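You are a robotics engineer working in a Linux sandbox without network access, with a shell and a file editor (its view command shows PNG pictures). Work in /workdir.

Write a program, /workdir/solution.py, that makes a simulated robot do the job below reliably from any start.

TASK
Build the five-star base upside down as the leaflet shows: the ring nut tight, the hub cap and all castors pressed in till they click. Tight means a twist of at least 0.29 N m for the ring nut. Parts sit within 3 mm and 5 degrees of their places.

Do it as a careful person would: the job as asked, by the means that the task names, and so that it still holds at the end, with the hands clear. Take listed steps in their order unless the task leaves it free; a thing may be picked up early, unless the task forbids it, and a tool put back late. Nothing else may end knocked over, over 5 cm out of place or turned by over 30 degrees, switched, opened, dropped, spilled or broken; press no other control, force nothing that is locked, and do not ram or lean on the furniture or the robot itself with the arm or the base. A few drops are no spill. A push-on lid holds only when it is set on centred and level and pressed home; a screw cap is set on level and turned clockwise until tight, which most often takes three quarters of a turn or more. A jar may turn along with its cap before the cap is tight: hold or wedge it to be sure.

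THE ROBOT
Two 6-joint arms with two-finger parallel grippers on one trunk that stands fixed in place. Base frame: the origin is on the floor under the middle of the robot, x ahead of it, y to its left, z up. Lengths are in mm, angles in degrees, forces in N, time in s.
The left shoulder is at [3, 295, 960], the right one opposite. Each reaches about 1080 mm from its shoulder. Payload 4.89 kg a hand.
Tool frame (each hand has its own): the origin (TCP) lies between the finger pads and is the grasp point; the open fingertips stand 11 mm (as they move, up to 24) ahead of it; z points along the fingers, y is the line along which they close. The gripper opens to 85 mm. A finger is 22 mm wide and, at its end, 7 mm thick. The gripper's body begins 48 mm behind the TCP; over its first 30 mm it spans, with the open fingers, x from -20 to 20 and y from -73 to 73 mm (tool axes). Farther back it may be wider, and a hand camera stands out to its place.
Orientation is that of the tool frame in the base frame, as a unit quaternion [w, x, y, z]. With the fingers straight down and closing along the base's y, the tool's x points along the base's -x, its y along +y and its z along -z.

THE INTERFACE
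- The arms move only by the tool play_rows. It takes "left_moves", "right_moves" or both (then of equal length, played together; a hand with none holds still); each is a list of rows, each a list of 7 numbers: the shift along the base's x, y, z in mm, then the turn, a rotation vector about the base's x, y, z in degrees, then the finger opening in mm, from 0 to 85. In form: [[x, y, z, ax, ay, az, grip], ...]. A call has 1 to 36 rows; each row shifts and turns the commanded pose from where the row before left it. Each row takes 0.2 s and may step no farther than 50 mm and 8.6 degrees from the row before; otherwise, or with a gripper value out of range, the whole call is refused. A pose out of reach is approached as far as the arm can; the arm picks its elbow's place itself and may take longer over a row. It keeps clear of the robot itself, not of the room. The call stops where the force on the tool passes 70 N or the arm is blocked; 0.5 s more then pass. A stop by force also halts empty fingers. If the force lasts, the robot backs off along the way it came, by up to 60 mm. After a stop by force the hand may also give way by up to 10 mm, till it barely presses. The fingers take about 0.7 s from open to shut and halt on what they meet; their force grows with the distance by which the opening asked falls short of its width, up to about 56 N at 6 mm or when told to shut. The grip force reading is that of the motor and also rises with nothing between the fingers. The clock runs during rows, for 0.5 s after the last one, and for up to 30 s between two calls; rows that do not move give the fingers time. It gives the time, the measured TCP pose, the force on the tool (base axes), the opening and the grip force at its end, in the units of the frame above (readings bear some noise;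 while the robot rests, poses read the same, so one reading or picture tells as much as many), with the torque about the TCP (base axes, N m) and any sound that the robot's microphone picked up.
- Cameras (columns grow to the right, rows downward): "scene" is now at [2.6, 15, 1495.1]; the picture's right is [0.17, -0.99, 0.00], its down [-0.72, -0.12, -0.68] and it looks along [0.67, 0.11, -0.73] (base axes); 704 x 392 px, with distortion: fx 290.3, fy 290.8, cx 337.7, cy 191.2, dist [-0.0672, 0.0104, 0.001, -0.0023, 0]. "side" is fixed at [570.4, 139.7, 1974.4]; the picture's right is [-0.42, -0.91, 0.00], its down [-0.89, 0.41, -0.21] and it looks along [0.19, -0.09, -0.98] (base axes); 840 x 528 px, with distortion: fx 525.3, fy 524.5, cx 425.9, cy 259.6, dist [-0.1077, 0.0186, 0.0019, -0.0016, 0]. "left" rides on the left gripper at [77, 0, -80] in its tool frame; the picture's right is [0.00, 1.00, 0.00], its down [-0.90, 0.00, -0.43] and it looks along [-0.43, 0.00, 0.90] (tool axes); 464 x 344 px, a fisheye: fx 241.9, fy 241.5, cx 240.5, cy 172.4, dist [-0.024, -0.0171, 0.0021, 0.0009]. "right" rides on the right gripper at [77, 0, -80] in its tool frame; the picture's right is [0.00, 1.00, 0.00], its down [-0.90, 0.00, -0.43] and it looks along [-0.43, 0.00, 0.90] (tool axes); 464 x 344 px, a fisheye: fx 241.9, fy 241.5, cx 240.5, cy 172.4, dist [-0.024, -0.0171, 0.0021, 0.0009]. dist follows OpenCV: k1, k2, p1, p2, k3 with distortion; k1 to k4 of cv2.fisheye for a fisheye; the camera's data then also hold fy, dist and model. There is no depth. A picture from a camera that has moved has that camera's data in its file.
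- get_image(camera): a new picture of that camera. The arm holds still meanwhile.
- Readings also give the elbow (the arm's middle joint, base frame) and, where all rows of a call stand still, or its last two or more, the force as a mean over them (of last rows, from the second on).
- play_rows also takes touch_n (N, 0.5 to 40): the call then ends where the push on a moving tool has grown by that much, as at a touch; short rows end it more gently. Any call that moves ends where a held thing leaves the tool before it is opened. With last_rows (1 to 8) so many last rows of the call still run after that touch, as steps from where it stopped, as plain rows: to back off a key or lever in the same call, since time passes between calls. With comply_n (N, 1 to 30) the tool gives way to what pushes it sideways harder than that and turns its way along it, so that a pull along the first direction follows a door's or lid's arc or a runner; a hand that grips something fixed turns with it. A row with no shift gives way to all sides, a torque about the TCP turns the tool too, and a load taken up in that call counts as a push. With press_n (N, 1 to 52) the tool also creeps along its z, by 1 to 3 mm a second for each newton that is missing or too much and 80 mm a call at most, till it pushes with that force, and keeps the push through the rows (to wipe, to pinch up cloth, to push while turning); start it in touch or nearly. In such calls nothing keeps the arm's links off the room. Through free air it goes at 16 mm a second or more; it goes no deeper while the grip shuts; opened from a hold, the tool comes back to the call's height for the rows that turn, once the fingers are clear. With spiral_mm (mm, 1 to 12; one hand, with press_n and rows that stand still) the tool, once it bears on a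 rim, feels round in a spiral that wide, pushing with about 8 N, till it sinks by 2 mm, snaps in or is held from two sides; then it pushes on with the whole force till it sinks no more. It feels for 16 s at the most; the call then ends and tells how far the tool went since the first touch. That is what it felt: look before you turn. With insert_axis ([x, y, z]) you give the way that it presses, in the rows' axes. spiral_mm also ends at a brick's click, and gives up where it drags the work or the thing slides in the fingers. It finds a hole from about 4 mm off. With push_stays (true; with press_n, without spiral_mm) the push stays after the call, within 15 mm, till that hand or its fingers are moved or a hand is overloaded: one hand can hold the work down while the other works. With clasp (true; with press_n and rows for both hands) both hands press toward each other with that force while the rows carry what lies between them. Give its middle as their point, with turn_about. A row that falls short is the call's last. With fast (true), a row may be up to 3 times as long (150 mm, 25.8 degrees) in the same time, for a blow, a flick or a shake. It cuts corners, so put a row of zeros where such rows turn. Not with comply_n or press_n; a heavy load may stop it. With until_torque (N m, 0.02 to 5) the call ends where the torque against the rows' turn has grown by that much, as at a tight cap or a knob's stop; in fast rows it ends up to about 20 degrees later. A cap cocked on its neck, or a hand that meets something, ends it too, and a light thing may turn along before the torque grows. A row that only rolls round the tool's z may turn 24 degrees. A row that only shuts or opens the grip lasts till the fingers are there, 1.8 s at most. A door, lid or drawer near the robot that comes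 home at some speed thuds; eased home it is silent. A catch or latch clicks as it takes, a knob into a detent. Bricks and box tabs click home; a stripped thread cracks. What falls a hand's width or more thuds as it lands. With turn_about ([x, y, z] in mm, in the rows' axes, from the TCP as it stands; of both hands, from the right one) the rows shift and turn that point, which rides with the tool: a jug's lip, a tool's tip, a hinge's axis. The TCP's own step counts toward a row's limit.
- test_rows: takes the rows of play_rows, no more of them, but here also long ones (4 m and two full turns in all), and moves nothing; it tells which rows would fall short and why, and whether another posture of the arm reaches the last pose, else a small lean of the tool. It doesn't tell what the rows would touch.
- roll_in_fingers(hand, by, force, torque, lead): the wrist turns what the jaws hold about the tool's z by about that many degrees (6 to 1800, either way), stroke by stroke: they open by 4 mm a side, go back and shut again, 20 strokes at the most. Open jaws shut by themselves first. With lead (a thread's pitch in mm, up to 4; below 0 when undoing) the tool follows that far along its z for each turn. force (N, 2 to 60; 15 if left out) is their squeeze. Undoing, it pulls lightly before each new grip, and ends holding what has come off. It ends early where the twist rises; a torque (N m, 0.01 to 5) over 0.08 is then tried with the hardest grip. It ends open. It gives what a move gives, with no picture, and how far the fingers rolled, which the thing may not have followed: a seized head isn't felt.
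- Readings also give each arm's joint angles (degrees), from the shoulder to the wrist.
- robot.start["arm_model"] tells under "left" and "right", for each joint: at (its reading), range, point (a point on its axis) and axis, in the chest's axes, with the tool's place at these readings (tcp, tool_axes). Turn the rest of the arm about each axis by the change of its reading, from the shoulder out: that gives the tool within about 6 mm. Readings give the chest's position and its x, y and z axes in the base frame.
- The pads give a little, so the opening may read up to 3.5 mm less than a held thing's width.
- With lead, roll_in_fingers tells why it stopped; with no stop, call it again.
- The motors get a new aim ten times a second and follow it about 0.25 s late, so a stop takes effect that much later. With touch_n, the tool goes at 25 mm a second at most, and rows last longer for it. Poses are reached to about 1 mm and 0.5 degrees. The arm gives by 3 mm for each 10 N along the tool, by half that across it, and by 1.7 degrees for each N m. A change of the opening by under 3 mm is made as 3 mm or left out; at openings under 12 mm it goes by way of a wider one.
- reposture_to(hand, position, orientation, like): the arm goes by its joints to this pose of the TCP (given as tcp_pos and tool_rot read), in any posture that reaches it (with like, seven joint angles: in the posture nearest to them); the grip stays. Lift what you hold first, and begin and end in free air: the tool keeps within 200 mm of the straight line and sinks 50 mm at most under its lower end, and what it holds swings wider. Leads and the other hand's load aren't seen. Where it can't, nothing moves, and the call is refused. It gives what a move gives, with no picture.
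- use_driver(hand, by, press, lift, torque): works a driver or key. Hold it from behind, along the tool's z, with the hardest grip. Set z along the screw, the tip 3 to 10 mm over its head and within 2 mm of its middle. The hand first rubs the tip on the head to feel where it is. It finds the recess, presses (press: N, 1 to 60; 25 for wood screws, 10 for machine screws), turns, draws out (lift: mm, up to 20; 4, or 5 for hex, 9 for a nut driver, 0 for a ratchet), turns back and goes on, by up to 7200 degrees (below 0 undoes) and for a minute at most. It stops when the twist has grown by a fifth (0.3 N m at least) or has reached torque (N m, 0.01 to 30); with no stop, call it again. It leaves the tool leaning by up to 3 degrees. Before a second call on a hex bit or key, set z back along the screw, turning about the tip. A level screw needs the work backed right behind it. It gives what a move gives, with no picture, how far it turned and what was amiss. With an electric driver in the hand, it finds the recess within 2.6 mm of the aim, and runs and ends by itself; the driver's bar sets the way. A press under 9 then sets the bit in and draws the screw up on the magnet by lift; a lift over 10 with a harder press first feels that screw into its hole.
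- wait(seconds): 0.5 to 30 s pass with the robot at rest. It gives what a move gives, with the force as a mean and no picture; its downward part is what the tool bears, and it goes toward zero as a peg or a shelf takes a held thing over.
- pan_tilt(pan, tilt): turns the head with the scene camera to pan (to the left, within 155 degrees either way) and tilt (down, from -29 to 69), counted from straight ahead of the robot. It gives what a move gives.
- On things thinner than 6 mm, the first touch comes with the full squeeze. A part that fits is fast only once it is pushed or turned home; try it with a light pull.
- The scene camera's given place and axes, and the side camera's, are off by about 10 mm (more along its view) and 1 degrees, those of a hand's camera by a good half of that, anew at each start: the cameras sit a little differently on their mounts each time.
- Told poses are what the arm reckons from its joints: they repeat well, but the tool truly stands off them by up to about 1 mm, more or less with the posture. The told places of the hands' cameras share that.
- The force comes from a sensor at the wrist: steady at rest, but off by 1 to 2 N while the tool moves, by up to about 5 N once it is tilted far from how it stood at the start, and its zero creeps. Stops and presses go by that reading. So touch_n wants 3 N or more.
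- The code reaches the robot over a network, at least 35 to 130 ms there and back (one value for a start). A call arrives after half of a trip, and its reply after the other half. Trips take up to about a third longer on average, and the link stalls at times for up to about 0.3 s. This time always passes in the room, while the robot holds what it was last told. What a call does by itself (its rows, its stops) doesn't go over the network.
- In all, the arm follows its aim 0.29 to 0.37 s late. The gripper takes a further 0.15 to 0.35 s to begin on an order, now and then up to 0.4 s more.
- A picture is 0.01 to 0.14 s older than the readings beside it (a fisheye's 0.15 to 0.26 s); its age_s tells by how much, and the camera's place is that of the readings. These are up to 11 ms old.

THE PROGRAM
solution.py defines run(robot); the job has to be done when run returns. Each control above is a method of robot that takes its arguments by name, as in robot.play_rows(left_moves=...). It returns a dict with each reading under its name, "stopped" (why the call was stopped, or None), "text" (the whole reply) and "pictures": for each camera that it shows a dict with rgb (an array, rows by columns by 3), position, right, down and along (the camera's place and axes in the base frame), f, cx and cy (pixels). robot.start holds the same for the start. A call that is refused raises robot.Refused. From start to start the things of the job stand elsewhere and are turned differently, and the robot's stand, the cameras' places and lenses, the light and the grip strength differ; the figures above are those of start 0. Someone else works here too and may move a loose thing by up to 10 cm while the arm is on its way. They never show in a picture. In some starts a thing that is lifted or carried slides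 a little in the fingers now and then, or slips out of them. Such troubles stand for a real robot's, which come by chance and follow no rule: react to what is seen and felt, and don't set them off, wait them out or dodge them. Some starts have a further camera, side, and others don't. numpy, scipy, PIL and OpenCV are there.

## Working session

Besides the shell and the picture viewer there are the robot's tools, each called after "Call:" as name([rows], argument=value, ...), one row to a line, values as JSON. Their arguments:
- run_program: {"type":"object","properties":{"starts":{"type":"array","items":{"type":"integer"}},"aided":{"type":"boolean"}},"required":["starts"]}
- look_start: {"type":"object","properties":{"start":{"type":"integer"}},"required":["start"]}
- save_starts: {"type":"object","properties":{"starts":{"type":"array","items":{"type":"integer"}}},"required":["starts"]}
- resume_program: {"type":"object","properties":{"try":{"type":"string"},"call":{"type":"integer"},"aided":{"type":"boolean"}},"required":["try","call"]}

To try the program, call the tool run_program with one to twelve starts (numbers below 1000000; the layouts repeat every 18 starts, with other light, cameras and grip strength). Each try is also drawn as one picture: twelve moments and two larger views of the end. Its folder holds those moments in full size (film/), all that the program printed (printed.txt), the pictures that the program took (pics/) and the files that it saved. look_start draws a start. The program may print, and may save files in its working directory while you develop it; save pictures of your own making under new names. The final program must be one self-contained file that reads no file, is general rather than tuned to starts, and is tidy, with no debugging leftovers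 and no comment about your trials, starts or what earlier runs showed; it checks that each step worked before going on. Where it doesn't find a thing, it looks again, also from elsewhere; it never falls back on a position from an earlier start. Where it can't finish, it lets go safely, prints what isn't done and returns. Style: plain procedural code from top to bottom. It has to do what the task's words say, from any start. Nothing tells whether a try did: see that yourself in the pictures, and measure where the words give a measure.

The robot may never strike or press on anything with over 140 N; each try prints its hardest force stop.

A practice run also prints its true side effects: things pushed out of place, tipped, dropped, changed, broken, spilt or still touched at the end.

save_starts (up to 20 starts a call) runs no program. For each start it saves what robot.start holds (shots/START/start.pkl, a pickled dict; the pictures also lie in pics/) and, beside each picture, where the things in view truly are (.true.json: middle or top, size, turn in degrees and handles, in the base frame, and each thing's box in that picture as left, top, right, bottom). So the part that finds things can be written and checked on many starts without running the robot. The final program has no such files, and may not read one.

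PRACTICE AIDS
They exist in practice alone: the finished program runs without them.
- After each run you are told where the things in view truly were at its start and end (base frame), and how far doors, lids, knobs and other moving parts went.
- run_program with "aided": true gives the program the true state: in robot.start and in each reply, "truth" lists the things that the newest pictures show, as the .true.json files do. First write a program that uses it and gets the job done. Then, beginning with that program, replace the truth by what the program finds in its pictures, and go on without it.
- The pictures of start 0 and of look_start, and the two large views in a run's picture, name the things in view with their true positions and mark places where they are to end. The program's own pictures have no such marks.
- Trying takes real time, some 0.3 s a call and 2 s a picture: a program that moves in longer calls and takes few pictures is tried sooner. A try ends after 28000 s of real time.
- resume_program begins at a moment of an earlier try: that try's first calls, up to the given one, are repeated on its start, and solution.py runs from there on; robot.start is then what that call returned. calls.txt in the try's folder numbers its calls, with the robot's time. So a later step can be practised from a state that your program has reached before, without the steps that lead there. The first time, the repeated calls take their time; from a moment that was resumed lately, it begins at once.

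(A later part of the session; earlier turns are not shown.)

```bash
cd /workdir && cat src/c_finding.py
```

```text
# ----------------------------------------------------------------------------------- finding

TOP = 740                                       # the height of the table
SCENE = Record(parts=[], boards=[], backdrop=[], area=None, surveyed=False, tight=False)
COUNTS = {"hub": 1, "plate": 1, "leg": 5, "castor": 5, "nut": 1, "bush": 5, "cap": 1}
ROUND = ("plate", "nut", "cap", "bush")
# How each part may rest: its turn from upright, and the yaws in which it is looked for.
UPRIGHT = (0 * X, [0])
RESTS = {"hub": [(0 * X, range(0, 72, 6))], "plate": [UPRIGHT], "nut": [UPRIGHT],
         "leg": [(0 * X, range(0, 360, 5)), (90 * X, []), (-90 * X, []), (180 * X, [])],
         "castor": [(lean, range(0, 360, step)) for lean, step in
                    ((90 * X, 45), (-90 * X, 45), (0 * X, 20), (93 * Y, 30), (-46.5 * Y, 30))],
         "bush": [UPRIGHT, (78.6 * X, range(0, 360, 20)), (180 * X, [0])],
         "cap": [UPRIGHT, (50.7 * X, range(0, 360, 30)), (180 * X, [0])]}
FLAT = (3, 3, 0.05, 0.05, 0.05, 3)              # the slack of a thing that can only slide
# Bare metal is dark or white as the light falls, so there the outline has to count.
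STRESS = {"leg": (1, 0.3, 0, 1), "bush": (0.8, 0.6, 1, 1)}


def ground(spots, margin=0):
    """The height of the table or, farther than the margin from its edges, of a board."""
    inside = [abs(apply(inverse(board.pose), spots)) + margin < board.shape.corners.max(0)
              for board in SCENE.boards]
    return TOP + 9 * np.any([within[..., 0] & within[..., 1] for within in inside], axis=0)


def resting(kind, rotation, spot):
    """A part, so turned, with its middle over the spot and its lowest point on what is there."""
    item = thing(kind, frame(rotation=rotation))
    shift = spot - middle(item)
    shift[2] = ground(spot) - corners(item)[:, 2].min()
    return thing(kind, shifted(item.pose, shift))


def at_rest(item):
    """The part in the nearest pose in which it can rest on level ground."""
    rotation, up = item.pose[:3, :3], item.pose[2, :3]
    spin = turn(Z, (heading(up) - 90) * (item.kind in ROUND))
    rest = max((spin @ turn(lean, -1) @ Z for lean, _ in RESTS[item.kind]), key=up.dot)
    return resting(item.kind, swing(rotation @ rest, Z) @ rotation, middle(item))


def lattice(centre, half, pitch):
    """A level grid of points that reaches half (along x, along y) to each side of the centre."""
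    rows, columns = (pitch * np.arange(-n, n + 1) for n in np.broadcast_to(half, 2) // pitch)
    return centre + rows[:, None, None] * X + columns[:, None] * Y


def area_round(spot, half):
    """The least and most x and y of a patch of the table."""
    return np.clip(spot[:2] + [[-half], [half]], *SCENE.area)


def visible(view, points, hiding=()):
    """1 for points that lie in the picture with neither the hand nor a hiding block in line."""
    free = np.ones(view.rgb.shape[:2], np.float32)
    for block in [*blocks([view.gripper]), *hiding]:
        hull = cv2.convexHull(np.round(project(view, block) * 4).astype(np.int32))
        cv2.fillConvexPoly(free, hull, 0, shift=2)
    pixels = project(view, points)
    return sample(cv2.erode(free, np.ones((5, 5))), pixels) * in_picture(view, pixels)


def clarity(view, item):
    """How well a view shows a thing: 1 for all of it from 300 mm straight above."""
    sight = camera(view)[:3, 3] - middle(item)
    shown = visible(view, apply(item.pose, item.shape.samples[None, ::5, 0])).mean()
    return 300 * shown ** 2 * sight[2] / length(sight) ** 2


def best_views(views, item, count):
    return sorted(views, key=lambda view: clarity(view, item), reverse=True)[:count]


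def mosaic(views, points, layer, hiding=()):
    """A map's values on a grid of points, each from the view most nearly above it, and which
    points were seen at all."""
    values, best = None, np.zeros(points.shape[:2])
    for view in views:
        steep = unit(camera(view)[:3, 3] - points)[..., 2] * visible(view, points, hiding)
        seen = sample(getattr(maps(view), layer), project(view, points))
        values = 0 * seen if values is None else values
        better = steep > np.maximum(best, 0.45)
        values[better], best[better] = seen[better], steep[better]
    return values, np.float32(best > 0)


def extent(kind):
    """Half the size of the patch in which a part and its surround are compared with a view."""
    return 1.05 * SHAPES[kind].radius + 14


def agreement(item, eye, centre, pitch, paints, seen):
    """For each shift of a part over a map: its paints' overlap with the map's, and their sum."""
    rays = unit(lattice(centre, extent(item.kind), pitch) - eye)
    paint = cast([item], eye, rays.reshape(-1, 3))[1].reshape(rays.shape[:2])
    stress = np.float32(STRESS.get(item.kind, (1, 0.8, 0.3, 1)))
    expected, paints = np.float32(LOOKS[paint, 3:]) * stress, paints * stress
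    rim = np.ones((2 * int(6 / pitch) + 1,) * 2)
    window = cv2.dilate(np.float32(paint != TABLE), rim) * (paint != MIRROR)
    weights = cv2.merge([window, np.sum(expected ** 2, -1)])
    total = cv2.matchTemplate(cv2.merge([np.sum(paints ** 2, -1), 0.8 * seen + 0.2]), weights,
                              cv2.TM_CCORR)
    return np.array([2 * cv2.matchTemplate(paints, expected, cv2.TM_CCORR), total])


def guesses(kind, views, others, area, rise=0):
    """Poses within the area, best first, that suit the paints as seen from above: at rest on the
    ground, or so far above it."""
    pitch, found = np.clip(SHAPES[kind].radius // 10, 3, 5), []
    for lean, yaws in filter(itemgetter(1), RESTS[kind]):
        height = np.ptp((SHAPES[kind].corners @ turn(lean, -1))[:, 2])
        level = np.r_[area.mean(0), TOP + rise + (20 if kind == "hub" else height + 3)]
        points = lattice(level, np.ptp(area, axis=0) / 2 + extent(kind), pitch)
        layer = mosaic(views, points, "paints", blocks(others, TOP + rise + 3))
        for rotation in (turn(Z, yaw) @ turn(lean, 1) for yaw in yaws):
            item = resting(kind, rotation, level)
            score = np.divide(*agreement(item, level + 2000 * Z, level, pitch, *layer))
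            for peak in np.argwhere((score == cv2.dilate(score, np.ones((7, 7)))) & (score > 0.25)):
                spot = np.r_[level[:2] + pitch * (peak - np.array(score.shape) // 2), TOP]
                found.append(Record(score=score[tuple(peak)], rotation=rotation, spot=spot))
    return sorted(found, key=lambda guess: -guess.score)


def perched(item):
    """Poses in which a part lies on other things, with one side or all of it."""
    level, poses = at_rest(item), []
    along = turn(Z, heading(level.pose[:3, 0]))
    for rise, axis in product((6, 15, 30), (0 * X, X, Y, -X, -Y)):
        tilt = turn(along @ axis, np.degrees(np.arctan2(rise, item.shape.radius)))
        poses.append(shifted(turned(level.pose, tilt, middle(level)), rise * Z))
    return poses


def castor_poses(pose):
    """Batches of poses in which a castor's wheels look much the same and its stem doesn't."""
    axle, centre = pose[:3, 1], pose[:3, 3]
    level = turned(pose, swing(axle, unit(axle * (Z if abs(axle[2]) > 0.5 else X + Y))), centre)
    for start in [pose] + [turned(level, turn(axis, 14), centre) for axis in (X, Y, -X, -Y)]:
        yield [[start @ frame(rotation=turn(Z, side) @ turn(Y, spin)) for spin in range(0, 360, 15)]
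               for side in (0, 180)]


def right_way_round(leg, views, others):
    """The leg on that face and with that end ahead for which the views show most of its edges."""
    def support(rival):
        share = fit([rival], views, others, (4, 4, 3, 3, 3, 3), reaches=(5, 3, 2))
        return (3 * share - 1) * sum(outline(view, rival, others).weight.sum() for view in views)
    return max((thing("leg", leg.pose @ turned(np.eye(4), turn(Z, end) @ turn(X, roll),
                                               leg.shape.middle))
                for end, roll in product((0, 180), (0, 90, 180, 270))), key=support)


def recognise(rivals, views, others, reach):
    """Of rival poses of one part, each within reach of the truth, fits the best; gives it with
    its merit, which is 1 where all its edges and paints are seen as they should be."""
    kind, spot = rivals[0].kind, middle(rivals[0])
    views, pitch = best_views(views, rivals[0], 3), np.clip(SHAPES[kind].radius / 30, 1, 3)
    wide = lattice(spot, extent(kind) + reach, pitch)
    hiding = [block for block in blocks(others, corners(rivals[0])[:, 2].min() + 3)
              if length((block.mean(0) - spot)[:2]) > 8]
    layers = [(camera(view)[:3, 3], mosaic([view], wide, "paints", hiding)) for view in views[:2]]

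    def slide(pose):
        item = thing(kind, pose)
        centre = np.r_[middle(item)[:2], spot[2]]
        score = np.divide(*sum(agreement(item, eye, centre, pitch, *seen) for eye, seen in layers))
        peak = np.unravel_index(np.argmax(score), score.shape)
        shift = spot - centre + np.r_[pitch * (peak - np.array(score.shape) // 2), 0]
        return score[peak], thing(kind, shifted(pose, shift))

    def settle(poses, lean):
        fitted, tried = [], []
        for _, item in sorted(map(slide, poses), key=first, reverse=True):
            if len(tried) < 2 and all(length(corners(item) - c).max() > 8 for c in tried):
                tried.append(corners(item))
                edges = fit([item], views, others, (5, 5, 4, lean, lean, 8), reaches=(7, 4, 3, 2))
                buried = np.max(ground(corners(item), 8) - corners(item)[:, 2])
                fitted.append((edges * slide(item.pose)[0] * ramp(buried, 20, 4), item))
        return max(fitted, key=first)

    lean = 8 if kind == "castor" else 3 if kind in ("bush", "cap") else 1
    best = settle([rival.pose for rival in rivals], lean)
    if kind in ("bush", "cap") or (kind == "castor" and best[0] < 0.55):
        for rest, yaws in RESTS[kind]:
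            poses = [resting(kind, turn(Z, yaw) @ turn(rest, 1), spot).pose for yaw in yaws]
            best = max(best, settle(poses, lean), key=first)
    if best[0] < 0.15:
        return best
    if kind == "castor":
        for batches in castor_poses(best[1].pose):
            best = max(best, *(settle(poses, 8) for poses in batches), key=first)
            if best[0] > 0.5:
                break
        return best
    if best[0] < 0.55:
        merit, item = settle(perched(best[1]), 5)
        best = (merit, item) if merit > 1.15 * best[0] else best
    if kind == "leg" and (best[0] < 0.55 or best[1].pose[2, 2] < 0.99):
        best = settle([right_way_round(best[1], views, others).pose], 3)
    level_off(best[1], views, others)
    return best


def level_off(item, views, others):
    """Sets a part exactly as it rests on level ground, if the views agree as well with that."""
    level = at_rest(item)
    if length(corners(level) - corners(item)).max() < 6:
        score = fit([level], views, others, FLAT, reaches=(4, 2.5, 2))
        if score > 0.92 * fit([item], views, others, [1] * 6, reaches=(2,)):
            item.pose = level.pose


def search(kind, views, others, count, area, rise=0):
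    """Looks through the views for up to count parts of a kind, besides the things known."""
    left, found = guesses(kind, views, others, area, rise), []
    for _ in range(count + 6):
        if not left or sum(merit > 0.5 for merit, _ in found) == count:
            break
        spot, known = left[0].spot, others + [item for _, item in found]
        rivals = [thing(kind, shifted(resting(kind, guess.rotation, spot).pose, rise * Z))
                  for guess in left if length(guess.spot - spot) < 20][:16]
        merit, item = recognise(rivals, views, known, 24)
        left = [guess for guess in left if length(guess.spot - spot) > 24]
        trace("   search", rise, round(merit, 2), say(item))  #DBG
        if merit > (0.4 if rise else 0.3) and not any(clash(item, other) for other in known):
            found.append((merit, item))
            item.merit = merit  #DBG
            footprint = cv2.convexHull(np.float32(corners(item)[:, :2]))
            left = [g for g in left if cv2.pointPolygonTest(footprint, g.spot[:2], True) < -8]
    return [item for _, item in sorted(found, key=first, reverse=True)[:count]]


def clash(item, other):
    """Whether a good part of one thing lies within the other, so that they can't both be there."""
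    points = apply(inverse(other.pose) @ item.pose, 0.7 * skin(item) + 0.3 * item.shape.middle)
    outside = np.maximum.reduceat(points @ other.shape.normals.T - other.shape.offsets,
                                  other.shape.firsts, axis=1)
    return np.mean(outside.min(1) < 0) > 0.3


def find_furniture(views):
    """Finds the table's front edge and the two boards with what stands on them."""
    points = lattice(np.array([780, 140, TOP + 9.0]), (370, 800), 2)
    warmth = mosaic(views, points, "warmth")[0]
    brown = np.uint8((warmth > 0.22) & (warmth < 0.7))
    for operation, size in ((cv2.MORPH_OPEN, 5), (cv2.MORPH_CLOSE, 25)):
        brown = cv2.morphologyEx(brown, operation, np.ones((size, size)))
    lines = cv2.findContours(brown, cv2.RETR_EXTERNAL, cv2.CHAIN_APPROX_SIMPLE)[0]
    if len(lines) < 2:
        raise RuntimeError("the boards aren't in sight")
    poses = []
    for line in sorted(lines, key=cv2.contourArea)[-2:]:
        centre, _, yaw = cv2.minAreaRect(np.float32(points[line[:, 0, 1], line[:, 0, 0], :2]))
        poses.append(frame([*centre, TOP], turn(Z, wrapped(yaw, 90))))
    right, left = sorted(poses, key=lambda pose: pose[1, 3])
    SCENE.boards = [thing("leg board", left), thing("castor board", right)]
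    warmth, seen = mosaic(views, points - 9 * Z, "warmth")
    wood = ((warmth > -0.15) & (seen > 0))[:, 250:550].mean(1)
    front = points[np.argmax(wood > 0.5), 0, 0]
    SCENE.area = np.array([(front, right[1, 3] - 230), (left[0, 3] + 240, left[1, 3] + 190)])
    # What lies behind the boards is not part of the job.
    rear, inner = left[:2, 3] + (218, -150)
    steps = [(rear - 45, inner - 300, 30), (rear, 1000, 70), (rear + 60, 1000, 300)]
    SCENE.backdrop = [thing("backdrop", frame(TOP * Z), solid(
        *[prism(box(x, 1340, -800, y), 0, height, BOARD) for x, y, height in steps]))]
```

```bash
cd /workdir && cat src/d_planning.py
```

```text
# ---------------------------------------------------------------------------------- planning

DOWN = np.diag([-1.0, 1, -1])
SPINS = np.array([frame(rotation=turn(Z, yaw)) for yaw in range(0, 360, 15)])
CORNER = np.array([350, -850])                  # where the height maps begin
SHOULDERS = {"left": np.array([60, 420, 960]), "right": np.array([60, -420, 960])}
LENS, SIGHT = np.array([77, 0, -80]), np.array([-0.43, 0, 0.903])   # the camera on the tool


def wrist(hand, place, pointing):
    """The joints of the wrist, from the tool inwards, its middle link and the arm's stretch."""
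    shoulder = SHOULDERS[hand]
    side = np.sign(shoulder[1])
    outer = place - 242 * pointing
    away = outer - shoulder
    azimuth = (np.arctan2(away[..., 1], away[..., 0])
               + side * np.arcsin(np.minimum(134 / length(away[..., :2]), 1)))
    across = np.stack([-np.sin(azimuth), np.cos(azimuth), 0 * azimuth], -1)
    link = unit(np.cross(pointing, across))
    inner = outer - 100 * link
    forearm = inner + 134 * side * across
    joints = [outer, inner, (inner + forearm) / 2, forearm, 0.85 * forearm + 0.15 * shoulder]
    return Record(joints=np.stack(joints, -2), link=link, stretch=length(forearm - shoulder))


def roll_of(hand, tools):
    """The angle of the arm's last joint, anticlockwise as seen from behind the tool."""
    link = wrist(hand, tools[..., :3, 3], tools[..., :3, 2]).link
    return np.degrees(np.arctan2(-np.sum(link * tools[..., :3, 1], -1),
                                 -np.sum(link * tools[..., :3, 0], -1)))


def nearest_hand(point):
    return min(HANDS, key=lambda hand: wrist(hand, point, -Z).stretch)


def tool_at(hand, place, pointing, roll):
    x = turn(pointing, -roll) @ -wrist(hand, place, pointing).link
    return frame(place, np.array([x, np.cross(pointing, x), pointing]).T)


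def in_reach(hand, tools, rise=0):
    stretch = wrist(hand, tools[..., :3, 3] + rise * Z, tools[..., :3, 2]).stretch
    return (stretch < 808) & (abs(roll_of(hand, tools)) < 168) & (tools[..., 2, 2] < -0.48)


@lru_cache
def hand_points(opening, width):
    """Points on the fingers, open and on a thing of that width, on the gripper and the camera."""
    points = [(x, y, -50) for x in (-20, 0, 20) for y in (-14, 0, 14)]
    points += [(x, y, z) for x in (62, 77, 92) for y in (-14, 14) for z in (-72, -108)]
    points += [(x, y, z) for x, y in circle(38)[::4] for z in (-72, -110, -150, -190)]
    for side, half in product((1, -1), (opening / 2, width / 2)):
        tip = fingertip(2 * half)
        points += [(x, side * (half + y), tip) for x in (-11, -4, 4, 11) for y in (0, 7.5)]
        points += [(x, side * (half + y), tip - z) for x in (-11, 11)
                   for y, z in ((0, 13), (10, 13), (0, 26), (13, 26))]
        points += [(x, side * (half + y), tip - z) for x in (-18, 0, 18)
                   for y, z in ((0, 42), (16, 42), (32, 46), (32, 80))]
    return np.array(points)


def height_maps(things, margins=(1, 2, 5, 9, 45)):
    """How high the things stand over each mm of the table, widened by each of the margins."""
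    heights = {margin: np.full((1000, 1900), TOP, np.uint16) for margin in margins}
    for block in sorted(blocks(things), key=lambda points: points[:, 2].max()):
        hull = cv2.convexHull(np.round(block[:, 1::-1] - CORNER[::-1]).astype(np.int32))
        for margin, image in heights.items():
            cv2.fillConvexPoly(image, hull, round(block[:, 2].max()))
            cv2.polylines(image, [hull], True, round(block[:, 2].max()), 2 * margin)
    return heights


def sunk(heights, points):
    """How far the lowest of each set of points lies under a height map; below 0 if all are clear."""
    cells = np.clip(points[..., :2] + 0.5 - CORNER, 0, np.array(heights.shape) - 1).astype(np.int32)
    return np.max(heights[cells[..., 0], cells[..., 1]] - points[..., 2], axis=-1)


def carried(poses, points):
    return points @ np.swapaxes(poses[..., :3, :3], -1, -2) + poses[..., None, :3, 3]


def surroundings(*without):
    return [item for item in SCENE.boards + SCENE.backdrop + SCENE.parts
            if not any(item is other for other in without)]


def hand_costs(hand, tools, points, heights, rise=70):
    """How awkward each tool pose is; endless where the arm can't take it or rise from it."""
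    costs = np.full(tools.shape[:-2], np.inf)
    able = in_reach(hand, tools) & in_reach(hand, tools, rise)
    tools = tools[able]
    arm, points = wrist(hand, tools[:, :3, 3], tools[:, :3, 2]), carried(tools, points)
    cost = (4 * (1 + tools[:, 2, 2]) + (roll_of(hand, tools) / 170) ** 2
            + ramp(arm.stretch, 770, 808) + 2 * ramp(-tools[:, 2, 0], 0.2, 0.8))
    for margin, price in ((1, np.inf), (2, 8), (5, 2), (9, 0.7)):
        cost[sunk(heights[margin], points) > -1] += price
    cost[sunk(heights[45], arm.joints - 60 * Z) > 0] = np.inf
    costs[able] = cost
    return costs


def viewpoint(hand, point, like, distance):
    """A pose, turned much like the one given, from which the hand's camera looks at a point."""
    outward = turn(Z, heading(point - SHOULDERS[hand]))
    tools = []
    for lean, yaw in product(range(0, 61, 6), range(0, 360, 15)):
        rotation = outward @ turn(Y, -lean) @ outward.T @ turn(Z, yaw) @ DOWN
        tools.append(frame(point - rotation @ (LENS + distance * SIGHT), rotation))
    tools = np.array(tools)
    unlike = np.arccos(np.clip((np.sum(tools[:, :3, :3] * like, (1, 2)) - 1) / 2, -1, 1))
    slant = ramp(tools[:, 2, :3] @ SIGHT, -0.85, -0.4)
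    heights, points = height_maps(surroundings()), hand_points(85, 85) + 10 * Z
    for rise in (0, 30, 60, 100):
        costs = hand_costs(hand, frame(rise * Z) @ tools, points, heights, 0) + 3 * (unlike + slant)
        if np.isfinite(costs.min()):
            return shifted(tools[np.argmin(costs)], rise * Z)
    return None


def grips_round(point, floor, width, leans, yaws=(0,), price=0, pose=np.eye(4)):
    """Grips on a point from above, leaning about the line of closing, the pads above the floor."""
    grips, height = [], point[2] - floor
    for yaw, lean in product(yaws, leans):
        rotation, slant = turn(Z, yaw) @ turn(Y, -lean) @ DOWN, np.radians(abs(lean))
        inset = min(height / (2 * np.sin(slant) + 1e-9), 11)
        depth = min((height - inset * np.sin(slant)) / np.cos(slant), 15.5)
        place = point - rotation @ (np.sign(lean) * (11 - inset), 0, fingertip(width) - depth)
        grips.append(Record(pose=pose @ frame(place, rotation), width=width, opening=width + 11,
                            price=price))
    return grips


def leg_grips():
    """Across the beam from above, best near its middle, and from each other face."""
    grips = [grip for x, price in ((88, 0), (62, 1), (120, 3), (165, 6), (15, 6))
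             for yaw, extra in ((0, 0), (180, 3))
             for grip in grips_round((x, 0, 22), 9, round(2 * rail(x)) - 4 * (x < 30), LEANS,
                                     (yaw,), price + extra)]
    for roll, x in product((90, -90, 180), (100, 60, 140)):
        face = frame((0, 0, 14.9), turn(X, roll))
        grips += grips_round((x, 0, 9), 2.5, 29, (0, 25, -25), (0, 180), abs(x - 100) / 20, face)
    return grips


def castor_grips():
    """Across the wheels' faces or their treads, from the side of the treads or of a face."""
    grips = (grips_round((0, 0, 0), -20, 44, LEANS, (180,))
             + grips_round((0, 0, 0), -20, 44, LEANS, (0,), 2)
             + grips_round((-1.85, 0, 0), -20, 54, (45,), (90, -90))
             + grips_round((-1.85, 0, 0), -20, 54, (-45,), (90, -90), 2))
    for spin in (-90, 90):
        grips += grips_round((0, 0, 0), -16, 44, (0, 20, -20, 40, -40), (0, 180), 3,
                             frame(rotation=turn(Y, spin)))
    for face in (AXLE, FLIP @ AXLE):
        for height, floor, price in ((4, -11, 0), (16, 4, 1)):
            point = (-1.85, 0, height)
            grips += grips_round(point, floor, 54, LEANS[:5], (90, -90), price, face)
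            grips += grips_round(point, floor, 54, (0, 20, -20), (60, 120, 240, 300), price + 1, face)
        grips += grips_round((-1, 0, 19), 10, 53, (20, -20, 35, -35), (0, 45, 135, 180, 225, 315),
                             4, face)
    return grips


LEANS = (0, 15, -15, 30, -30, 45, -45)
LYING = frame(rotation=turn(Y, 78.6))           # has z up where a bush lies on its side
GRIPS = {
    "hub": grips_round((0, 0, 58), 42, 34, LEANS[:5], range(0, 360, 15)),
    "leg": leg_grips(),
    "plate": grips_round((0, 0, 15.5), 5.5, 50, LEANS),
    "nut": grips_round((0, 0, 14.5), 3, 55, LEANS),
    "cap": (grips_round((0, 0, 19.5), 11.5, 37, LEANS)
            + grips_round((0, 0, -1.5), -9.5, 20, (45, -45, 58, -58), pose=FLIP)
            + grips_round((0, 0, -11.5), -19, 37, (45, -45, 58, -58), price=1, pose=FLIP)),
    "bush": (grips_round((0, 0, 24.5), 15, 24, LEANS)
             + grips_round((0, 0, -8), -18, 16, LEANS, pose=FLIP)
             + grips_round((-22, 0, 4.6), -5, 24, (0, 20, -20, 40, -40), (0, 180), 1, LYING)
             + grips_round((-2, 0, 0.6), -5, 16, (-50,), (0,), 1, LYING)
             + grips_round((-2, 0, 0.6), -5, 16, (50,), (180,), 1, LYING)
             + grips_round((-13.5, 0, 3), -4, 27, (0,), (90, -90), 3, frame(rotation=turn(Y, 90)))),
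    "castor": castor_grips(),
}
# How far from lying flat a part may be let go; it then tips over the rest of the way.
TIPS = {"leg": 35, "bush": 35, "cap": 24}


def same_poses(kind, pose):
    """The poses in which a part looks as it does in this one."""
    if kind not in ROUND:
        return pose[None]
    y = unit(np.cross(Z + 0.01 * X, pose[:3, 2]))
    return frame(pose[:3, 3], np.array([np.cross(y, pose[:3, 2]), y, pose[:3, 2]]).T) @ SPINS


def grip_costs(kind, poses, heights):
    """The cost of each hand (first axis) on a part in each of the poses with each grip (last)."""
    def cost(hand, grip):
        points = hand_points(grip.opening, grip.width)
        return grip.price + hand_costs(hand, poses @ grip.pose, points, heights)
    return np.array([np.stack([cost(hand, grip) for grip in GRIPS[kind]], -1) for hand in HANDS])


def free_spots(heights):
    """The spots of the bare table between the boards that have most room round them."""
    free = np.uint8(heights[1] == TOP)
    free[:int(SCENE.area[0, 0] - CORNER[0])] = 0
    left, right = (int(board.pose[1, 3] - CORNER[1]) for board in SCENE.boards)
    free[:, left:] = free[:, :right] = 0
    room, spots = cv2.distanceTransform(free, cv2.DIST_L2, 5), []
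    for _ in range(7):
        row, column = np.unravel_index(np.argmax(room), room.shape)
        spots.append(np.array([*(CORNER + (row, column)), TOP], float))
        cv2.circle(room, (int(column), int(row)), 80, 0, -1)
    return spots


def has_room(item, heights):
    return sunk(heights[9], apply(item.pose, skin(item))) < 1


def stopovers(kind, heights):
    """Ways to lay a part down on free spots: for each, its poses at rest, then tipped both ways."""
    poses = []
    for spot, (lean, _) in product(free_spots(heights), RESTS[kind][:4 if kind == "leg" else 2]):
        tip = TIPS.get(kind, 0) * (kind == "leg" or lean.any())
        for yaw in range(0, 360, 30) if kind not in ROUND or lean.any() else [0]:
            flat, *tipped = (resting(kind, turn(Z, yaw) @ turn(lean + roll * X, 1), spot)
                             for roll in (0, tip, -tip))
            if has_room(flat, heights):
                ways = [flat.pose] + [shifted(t.pose, 4 * Z) for t in tipped if kind in TIPS]
                poses.append([same_poses(kind, pose) for pose in ways])
    return np.array(poses)


def plan(item, goals, stops):
    """For each hand and grip, the cost of getting a part into one of the goal poses, and where
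    to take it first if it may be laid down and taken anew so many times on the way."""
    kind, heights = item.kind, height_maps(surroundings(item))
    # A bush is let go above its seat, where the fingertips meet the leg, and slides home.
    costs = grip_costs(kind, frame(8 * Z * (kind == "bush")) @ goals, heights)
    costs[:, (goals[:, None] @ [grip.pose for grip in GRIPS[kind]])[..., 2, 2] > -0.68] = np.inf
    loose = height_maps([p for p in surroundings(item) if not p.fitted], (2,))[2]
    costs[:, sunk(loose, carried(goals, skin(item))) > 2] = np.inf
    if kind == "castor":        # once fitted, it stands in the way of taking others close by
        for other in parts(kind, False):
            near = length((goals[:, :3, 3] - middle(other))[:, :2]) < 125
            costs[:, near] += 12 * (other is not item)
    ahead, targets, direct = costs.min(1), goals[costs.argmin(1)], np.ones(costs[:, 0].shape, bool)
    rests = stopovers(kind, heights) if stops else []
    if len(rests):
        costs = grip_costs(kind, rests, heights)        # by hand, rest, tip, spin and grip
        costs[:, :, 1:] += 3
        for _ in range(stops):
            onward = (costs[:, :, 0] + ahead[:, None, None]).min((0, 2, 3))
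            through = (costs + onward[:, None, None, None] + 6).reshape(2, -1, costs.shape[-1])
            better = through.min(1) < ahead
            targets[better] = rests.reshape(-1, 4, 4)[through.argmin(1)][better]
            ahead, direct = np.minimum(ahead, through.min(1)), direct & ~better
    return Record(ahead=ahead, targets=targets, direct=direct)


def choose(item, way):
    """The cheapest hand and grip to take a part with, given the way on from there."""
    poses = same_poses(item.kind, item.pose)
    costs = grip_costs(item.kind, poses, height_maps(surroundings(item))) + way.ahead[:, None]
    hand, pose, grip = np.unravel_index(np.argmin(costs), costs.shape)
    return Record(cost=costs.min(), item=item, hand=HANDS[hand], pose=poses[pose],
                  grip=GRIPS[item.kind][grip], target=way.targets[hand, grip],
                  direct=way.direct[hand, grip])


def handiest(items, goals):
    """The cheapest choice for any of the parts; stopovers count only where none is easy."""
    for stops in (0, 2):
        choice = min((choose(item, plan(item, goals, stops)) for item in items),
                     key=attrgetter("cost"))
        if choice.cost < 8:
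            break
    trace("choice", choice.hand, round(choice.cost, 1), choice.direct, [g is choice.grip for g in GRIPS[choice.item.kind]].index(True), say(choice.item))  #DBG
    return choice


def parts(kind, fitted=None):
    return [p for p in SCENE.parts if p.kind == kind and fitted in (None, p.fitted)]


def forget(item):
    SCENE.parts = [p for p in SCENE.parts if p is not item]


def seats(kind):
    """The places for a kind of part: what carries each, and where on that it lies."""
    if kind == "bush":
        return [(leg, frame((SOCKET, 0, 9.8))) for leg in parts("leg", True)]
    if kind == "castor":
        return [(bush, frame(4.9 * Z)) for bush in parts("bush", True)]
    if kind == "leg":
        return [(hub, frame(spoke @ X * PIN, spoke)) for hub in parts("hub") for spoke in STAR]
    return [(hub, frame({"plate": 29.8, "nut": 54, "cap": 62.8}[kind] * Z)) for hub in parts("hub")]


def nearest_seat(kind, pose):
    return min(seats(kind), key=lambda pair: length((pair[0].pose @ pair[1] - pose)[:3, 3]))


def vacancies(kind):
    """For each place that is still empty, all poses in which a part would fill it."""
    spins = np.eye(4)[None] if kind == "leg" else SPINS @ frame(-STEM * (kind == "castor"))
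    return [carrier.pose @ seat @ spins for carrier, seat in seats(kind)
            if all(length(middle(thing(kind, carrier.pose @ seat)) - middle(p)) > 90
                   for p in parts(kind, True))]


def building_site(hub):
    """The pose of the hub that leaves most room for the star and is within easiest reach; once
    it is set down, it stays unless it gains much by a move."""
    heights = height_maps(surroundings(hub, *parts("leg")), (3, 6, 14, 25, 40))
    front, between = SCENE.area[0, 0], np.mean([board.pose[1, 3] for board in SCENE.boards])
    sites = np.array([hub.pose] + [
        frame((front + x, between + y, TOP), turn(Z, heading(hub.pose[:3, 0]) + yaw))
        for x, y, yaw in product(range(130, 320, 10), range(-80, 90, 10), range(-36, 36, 4))])
    beam = np.array([(x, y, 0) for x in (60, 90, 120, 150, 180, 205, 229, 243) for y in (-14, 14)])
    star = carried(sites[:, None], np.array([beam @ spoke.T for spoke in STAR]))
    sockets = carried(sites, np.array([spoke @ X * (PIN + SOCKET) for spoke in STAR]))
    costs = sum(price * (sunk(heights[margin], star) > 5).sum(1)
                for margin, price in zip(heights, (30, 8, 3, 1.5, 0.5)))
    overhang = front - sockets[..., 0]
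    costs += np.sum(ramp(overhang, -15, 15) + 10 * ramp(overhang, 15, 70), 1)
    costs += np.sum(ramp(length((sockets - SHOULDERS["right"])[..., :2]), 880, 1040), 1)
    costs += 8 * ramp(length((sites[:, :3, 3] - SHOULDERS["left"])[:, :2]), 780, 900)
    if hub.fitted:
        costs[1:] += 20 + length(sockets[1:] - sockets[0]).max(1) / 15
    return sites[np.argmin(costs)]
```

```bash
cd /workdir && cat src/e_moving.py src/f_keeping.py
```

```text
# ------------------------------------------------------------------------------------ moving

ROBOT = Record(link=None, clicks=0)
# For each arm: its readings, the opening asked for, the one with which it lets go, what it holds
# and the pose of that in the tool frame.
ARMS = {hand: Record(pose=None, width=85, twist=0, opening=85, wide=85, load=None, hold=None)
        for hand in HANDS}
PARKS = {"left": frame((560, 640, 1000), DOWN), "right": frame((560, -560, 1000), DOWN)}


def note(reply):
    """Keeps the readings of a reply, and moves what a hand holds along with it."""
    for hand, arm in ARMS.items():
        w, *axis = reply[hand + "_tool_rot"]
        angle = 2 * np.degrees(np.arctan2(length(np.array(axis)), w))
        arm.pose = frame(reply[hand + "_tcp_pos"], turn(unit(np.array(axis)), angle))
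        arm.width, arm.twist = reply[hand + "_gripper_width"], reply[hand + "_moment"][2]
        if arm.load:
            arm.load.pose = arm.pose @ arm.hold
    heard = [line for line in reply.get("text", "").splitlines() if line.startswith("heard")]
    ROBOT.clicks += any("snap" in line or "click" in line for line in heard)


def rows(hand, start, end, stride, angle=8):
    """Equal rows from one pose to another, with the hand's opening."""
    step = np.r_[end[:3, 3] - start[:3, 3], turn_vector(end[:3, :3] @ start[:3, :3].T)]
    count = int(np.ceil(max(length(step[:3]) / stride, length(step[3:]) / angle) - 0.002))
    return [[*map(float, step / max(count, 1)), float(ARMS[hand].opening)]] * count


def still(hand, count):
    return [[0, 0, 0, 0, 0, 0, float(ARMS[hand].opening)]] * count


def play(hand, moves, **options):
    """Plays rows with one hand; gives why they were stopped, if they were."""
    arm, stopped = ARMS[hand], None
    while moves and not stopped:
        reply = ROBOT.link.play_rows(**{hand + "_moves": moves[:36]}, **options)
        note(reply)
        trace_reply(hand, moves[:36], options, reply)  #DBG
        moves, stopped = moves[36:], reply["stopped"]
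    if arm.load and (arm.width < 8 or "left the tool" in (stopped or "")):
        lost, arm.load = arm.load, None
        forget(lost)
        raise RuntimeError(f"the {lost.kind} slipped out of the fingers")
    return stopped


def set_fingers(hand, opening):
    ARMS[hand].opening = opening
    play(hand, still(hand, 1))


def bulk(hand, opening):
    """Points on the hand and on its load in the tool frame, now and at another opening."""
    arm = ARMS[hand]
    points = hand_points(round(opening or arm.width), round(arm.width))
    return np.r_[points, apply(arm.hold, skin(arm.load))] if arm.load else points


def lift(hand, height):
    pose = ARMS[hand].pose
    play(hand, rows(hand, pose, shifted(pose, height * Z), 15))


def route(hand, goal, opening):
    """Tool poses from above the hand's pose to above the goal, clear of all that is known."""
    start = ARMS[hand].pose
    shift, bend = (goal - start)[:3, 3], turn_vector(swing(start[:3, 2], goal[:3, 2]))
    roll, last = roll_of(hand, start), roll_of(hand, goal)
    count = int(max(length(shift) / 65, (abs(last - roll) + length(bend)) / 15)) + 1
    way = np.array([tool_at(hand, start[:3, 3] + share * shift, turn(bend, share) @ start[:3, 2],
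                            roll + share * (last - roll))
                    for share in np.linspace(0, 1, 2 * count + 1)])
    heights = height_maps(surroundings(ARMS[hand].load), (18, 45))
    if count > 2 and not ARMS[hand].load:       # high enough for parts that aren't known
        heights[18] = np.maximum(heights[18], TOP + 72)
    joints = wrist(hand, way[:, :3, 3], way[:, :3, 2]).joints
    level = way[:, 2, 3] + np.maximum(sunk(heights[18], carried(way, bulk(hand, opening))) + 24,
                                      np.maximum(sunk(heights[45], joints - 70 * Z), 0))
    level = np.max([level, np.r_[level[1:], 0], np.r_[0, level[:-1]]], axis=0)
    way[:, 2, 3] = np.minimum(np.maximum.accumulate(level), np.maximum.accumulate(level[::-1])[::-1])
    return [within_reach(hand, pose) for pose in way[::2]]


def within_reach(hand, pose):
    """The pose, drawn towards the shoulder as far as it is beyond the arm's reach."""
    excess = max(wrist(hand, pose[:3, 3], pose[:3, 2]).stretch - 811, 0)
    return shifted(pose, 1.05 * excess * unit((SHOULDERS[hand] - pose[:3, 3]) * (1, 1, 0)))


def travel(hand, goal, opening=None):
    """Takes the hand up, over what is in its way and down to the goal, the other hand parked."""
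    arm, other = ARMS[hand], HANDS[hand == "left"]
    if goal is not PARKS[hand] and length((ARMS[other].pose - PARKS[other])[:3, 3]) > 30:
        travel(other, PARKS[other])
    goal = within_reach(hand, goal)
    way = route(hand, goal, opening)
    moves = rows(hand, arm.pose, way[0], 20 if arm.load else 40) + still(hand, 1)
    arm.opening = opening or arm.opening
    for start, end in zip(way, way[1:]):
        moves += rows(hand, start, end, *((35, 9) if arm.load else (80, 20)))
    moves += still(hand, 1) + rows(hand, way[-1], goal, 30) + still(hand, 1)
    if play(hand, moves, fast=True) or length((arm.pose - goal)[:3, 3]) > 12:
        raise RuntimeError(f"the {hand} hand was held up on its way")
    if abs(arm.width - arm.opening) > 2 and not arm.load:
        set_fingers(hand, arm.opening)


def feel_down(hand, goal, beyond=0, stride=5):
    """Lowers the hand to the goal and so far beyond, or till it touches; gives the height left."""
    arm = ARMS[hand]
    above = shifted(goal, (arm.pose - goal)[2, 3] * Z)
    play(hand, rows(hand, arm.pose, above, 5, 2)
         + rows(hand, above, shifted(goal, -beyond * Z), stride), touch_n=5)
    return (arm.pose - goal)[2, 3]


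def grasp(hand, tool, grip):
    """Comes down to the tool pose and shuts the fingers on what is there."""
    arm = ARMS[hand]
    points = apply(tool, hand_points(grip.opening, grip.opening))
    above = sunk(height_maps(surroundings(), (9,))[9], points) + 6
    travel(hand, shifted(tool, above * Z), grip.opening)
    if feel_down(hand, tool) > 3:
        raise RuntimeError("the fingers met something on their way down")
    arm.wide, arm.idle_twist = grip.opening, arm.twist
    set_fingers(hand, 0)
    if not -6 < arm.width - grip.width < 4:
        release(hand)
        raise RuntimeError("the part wasn't between the fingers")


def release(hand):
    """Opens the fingers and draws them back."""
    arm = ARMS[hand]
    arm.load = None
    set_fingers(hand, arm.wide)
    play(hand, rows(hand, arm.pose, arm.pose @ frame(-25 * Z), 25))


def look(hand):
    arm = ARMS[hand]
    view = new_view(hand, ROBOT.link.get_image(camera=hand)["pictures"][hand], arm.pose, arm.width)
    trace_view(view)  #DBG
    return view


def look_at(hand, point, like, distance):
    """A view of the point, in a list that is empty if the hand can't take one."""
    pose = viewpoint(hand, point, like, distance)
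    if pose is None:
        return []
    travel(hand, pose, None if ARMS[hand].load else 85)
    return [look(hand)]
# ---------------------------------------------------------------------- keeping track of things

LOOKOUTS = {"left": [(745, 330), (935, 330), (935, 650), (745, 650)],
            "right": [(745, -330), (935, -330), (925, -50), (745, -50)]}
TOURS = cycle([(0, 0, 0), (-40, -130, 30), (-100, 70, -40)])    # ahead, outwards and yaw


def survey():
    """Views of the whole table by both hands, from other places on each tour."""
    views, (ahead, outwards, yaw) = [], next(TOURS)
    for hand in HANDS:
        side = np.sign(SHOULDERS[hand][1])
        spots = [np.array([x + ahead, y + side * outwards, TOP]) for x, y in LOOKOUTS[hand]]
        for spot in [middle(hub) for hub in parts("hub", True)] + spots:
            views += look_at(hand, spot, turn(Z, side * yaw) @ DOWN, 330)
    return views


def calibrate(hand, hub):
    """Looks at the hub from four sides, to learn where it is and how the camera sits."""
    spot, views = middle(hub), []
    outward = heading(spot - SHOULDERS[hand])
    for yaw, lean in ((0, 30), (-75, 20), (0, 10), (75, 20)):
        views += look_at(hand, spot, turn(Z, outward + yaw) @ turn(Y, -lean) @ DOWN, 210)
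    slack = (10, 10, 0.1, 0.2, 0.2, 5)
    fit([hub], views, [], slack, reaches=(14, 10, 6, 4), calibrate=hand)
    rivals = [resting("hub", turn(Z, yaw), middle(hub)) for yaw in range(0, 72, 6)]
    hub.pose = max(rivals, key=lambda rival: fit([rival], views, [], FLAT, reaches=(4, 2))).pose
    score = fit([hub], views, [], slack, reaches=(4, 3, 2, 2), calibrate=hand)
    trace("calibrated", hand, len(views), round(score, 2), say(hub), MOUNT[hand][:3, 3], turn_vector(MOUNT[hand][:3, :3]))  #DBG
    if len(views) < 3 or score < 0.55:
        MOUNT[hand] = np.eye(4)
        raise RuntimeError("the hub isn't seen clearly")


def get_bearings():
    """Learns the table, the boards, the cameras and where the parts lie."""
    views = survey()
    learn_wood(views)
    find_furniture(views)
    spots = [guess.spot for guess in guesses("hub", views, [], SCENE.area)]
    if not spots:
        raise RuntimeError("the hub isn't in sight")
    SCENE.parts = [resting("hub", np.eye(3), min(spots, key=ground))]
    for hand in HANDS[::-1]:
        calibrate(hand, SCENE.parts[0])
    find_furniture(views)
    search_missing(views)
    SCENE.surveyed = True


def on_table(*without):
    without += tuple(arm.load for arm in ARMS.values())
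    return [p for p in SCENE.parts if not any(p is item for item in without)]


def base():
    """The hub, then all that is fitted to it."""
    return parts("hub", True) + [p for p in SCENE.parts if p.fitted and p.kind != "hub"]


def follow_base(views):
    """Follows small shifts of the base; tells whether it is seen where it should be."""
    fitted, before = base(), [item.pose for item in base()]
    score = fit(fitted, views, SCENE.parts, FLAT, reaches=(8, 4, 2))
    trace("base", round(score, 2), change(before[0], fitted[0].pose))  #DBG
    if score < 0.45:
        for item, pose in zip(fitted, before):
            item.pose = pose
    return score >= 0.45


def find_base(views):
    """Finds the base where it was or, if it was moved, by its legs or its bare hub."""
    fitted = base()
    views = best_views(views, fitted[0], 4)
    if follow_base(views):
        return
    marks, best = parts("leg", True) or fitted, (0.35, fitted)
    others = [p for p in SCENE.parts if not p.fitted]
    found = search(marks[0].kind, views, others, len(marks), area_round(middle(fitted[0]), 280))
    for seen, known in product([item for item in found if item.pose[2, 2] > 0.99], marks):
        move = level_move(known.pose, seen.pose)
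        rival = [thing(p.kind, move @ p.pose) for p in fitted]
        if length(middle(rival[0]) - middle(fitted[0])) < 160:
            score = fit(rival, views, others + rival, FLAT, reaches=(6, 3, 2))
            best = max(best, (score - abs(heading(move[:3, 0])) / 1000, rival), key=first)
    for item, rival in zip(fitted, best[1]):
        item.pose = rival.pose
    trace("base sought", round(best[0], 2), say(fitted[0]))  #DBG


def sits_right(item, goal):
    """Whether a part lies well within the tolerance of a goal pose."""
    point, axis = STEM * (item.kind == "castor"), 0 if item.kind == "leg" else 2
    return (length(apply(item.pose, point) - apply(goal, point)) < 2.5
            and angle_between(item.pose[:3, axis], goal[:3, axis]) < 5)


def search_missing(views):
    """Looks on the table for the parts that aren't known."""
    for kind, count in COUNTS.items():
        if len(parts(kind)) < count:
            SCENE.parts += search(kind, views, on_table(), count - len(parts(kind)), SCENE.area)
    trace("stock", {name: len(parts(name)) for name in COUNTS})  #DBG


def search_aloft(kind, views):
    """Looks for a part that lies unnoticed in one of its places or on top of other things."""
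    for poses in vacancies(kind) if kind not in ("hub", "cap") else []:
        rivals = [thing(kind, pose) for pose in (poses if kind == "castor" else poses[:1])]
        merit, item = recognise(rivals, views, on_table(), 6)
        trace("   seat", round(merit, 2), say(item))  #DBG
        if merit > 0.5 and length((middle(item) - middle(rivals[0]))[:2]) < 45:
            return [item]
    return search(kind, views, on_table(), 1, SCENE.area, 33)


def take_stock(kind):
    """Checks the parts that can have moved and looks for the missing, most for those of a kind."""
    views = survey()
    if base():
        find_base(views)
    for item in on_table():
        movable = not item.fitted or item.kind == "leg" and not parts("plate", True)
        if movable and max(clarity(view, item) for view in views) > 0.45:
            merit, seen = recognise([item], views, on_table(item), 10)
            trace("   check", round(merit, 2), say(seen))  #DBG
            if merit < 0.4 or item.fitted and length(middle(seen) - middle(item)) > 8:
                forget(item)
            item.pose = level_move(item.pose, seen.pose) @ item.pose if item.fitted else seen.pose
    search_missing(views)
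    if len(parts(kind)) < COUNTS[kind]:
        views += survey()
        search_missing(views)
    if len(parts(kind)) < COUNTS[kind]:
        SCENE.parts += search_aloft(kind, views)


def inspect(hand, item, like, doubt):
    """Looks closely at a loose part from two sides, and round about if its merit there leaves
    doubt; tells whether it has been seen closely."""
    spot, others = middle(item), on_table(item)
    aside = turn(Z, -50 * np.sign(roll_of(hand, frame(spot, like)) + 0.1)) @ like
    views = look_at(hand, spot, aside, 175) + look_at(hand, spot, like, 165)
    merit, seen = recognise([item], views, others, 16) if views else (0, item)
    trace("inspect", round(merit, 2), say(seen), change(item.pose, seen.pose))  #DBG
    found = []
    if merit < doubt:
        views = look_at(hand, spot, aside, 300) + look_at(hand, spot, like, 300)
        found = search(item.kind, views, others, 1, area_round(spot, 130)) if views else []
    if merit < 0.33 and not found:
        forget(item)
        raise RuntimeError(f"the {item.kind} isn't where it was")
    item.pose = (found + [seen])[0].pose
    return not found
```

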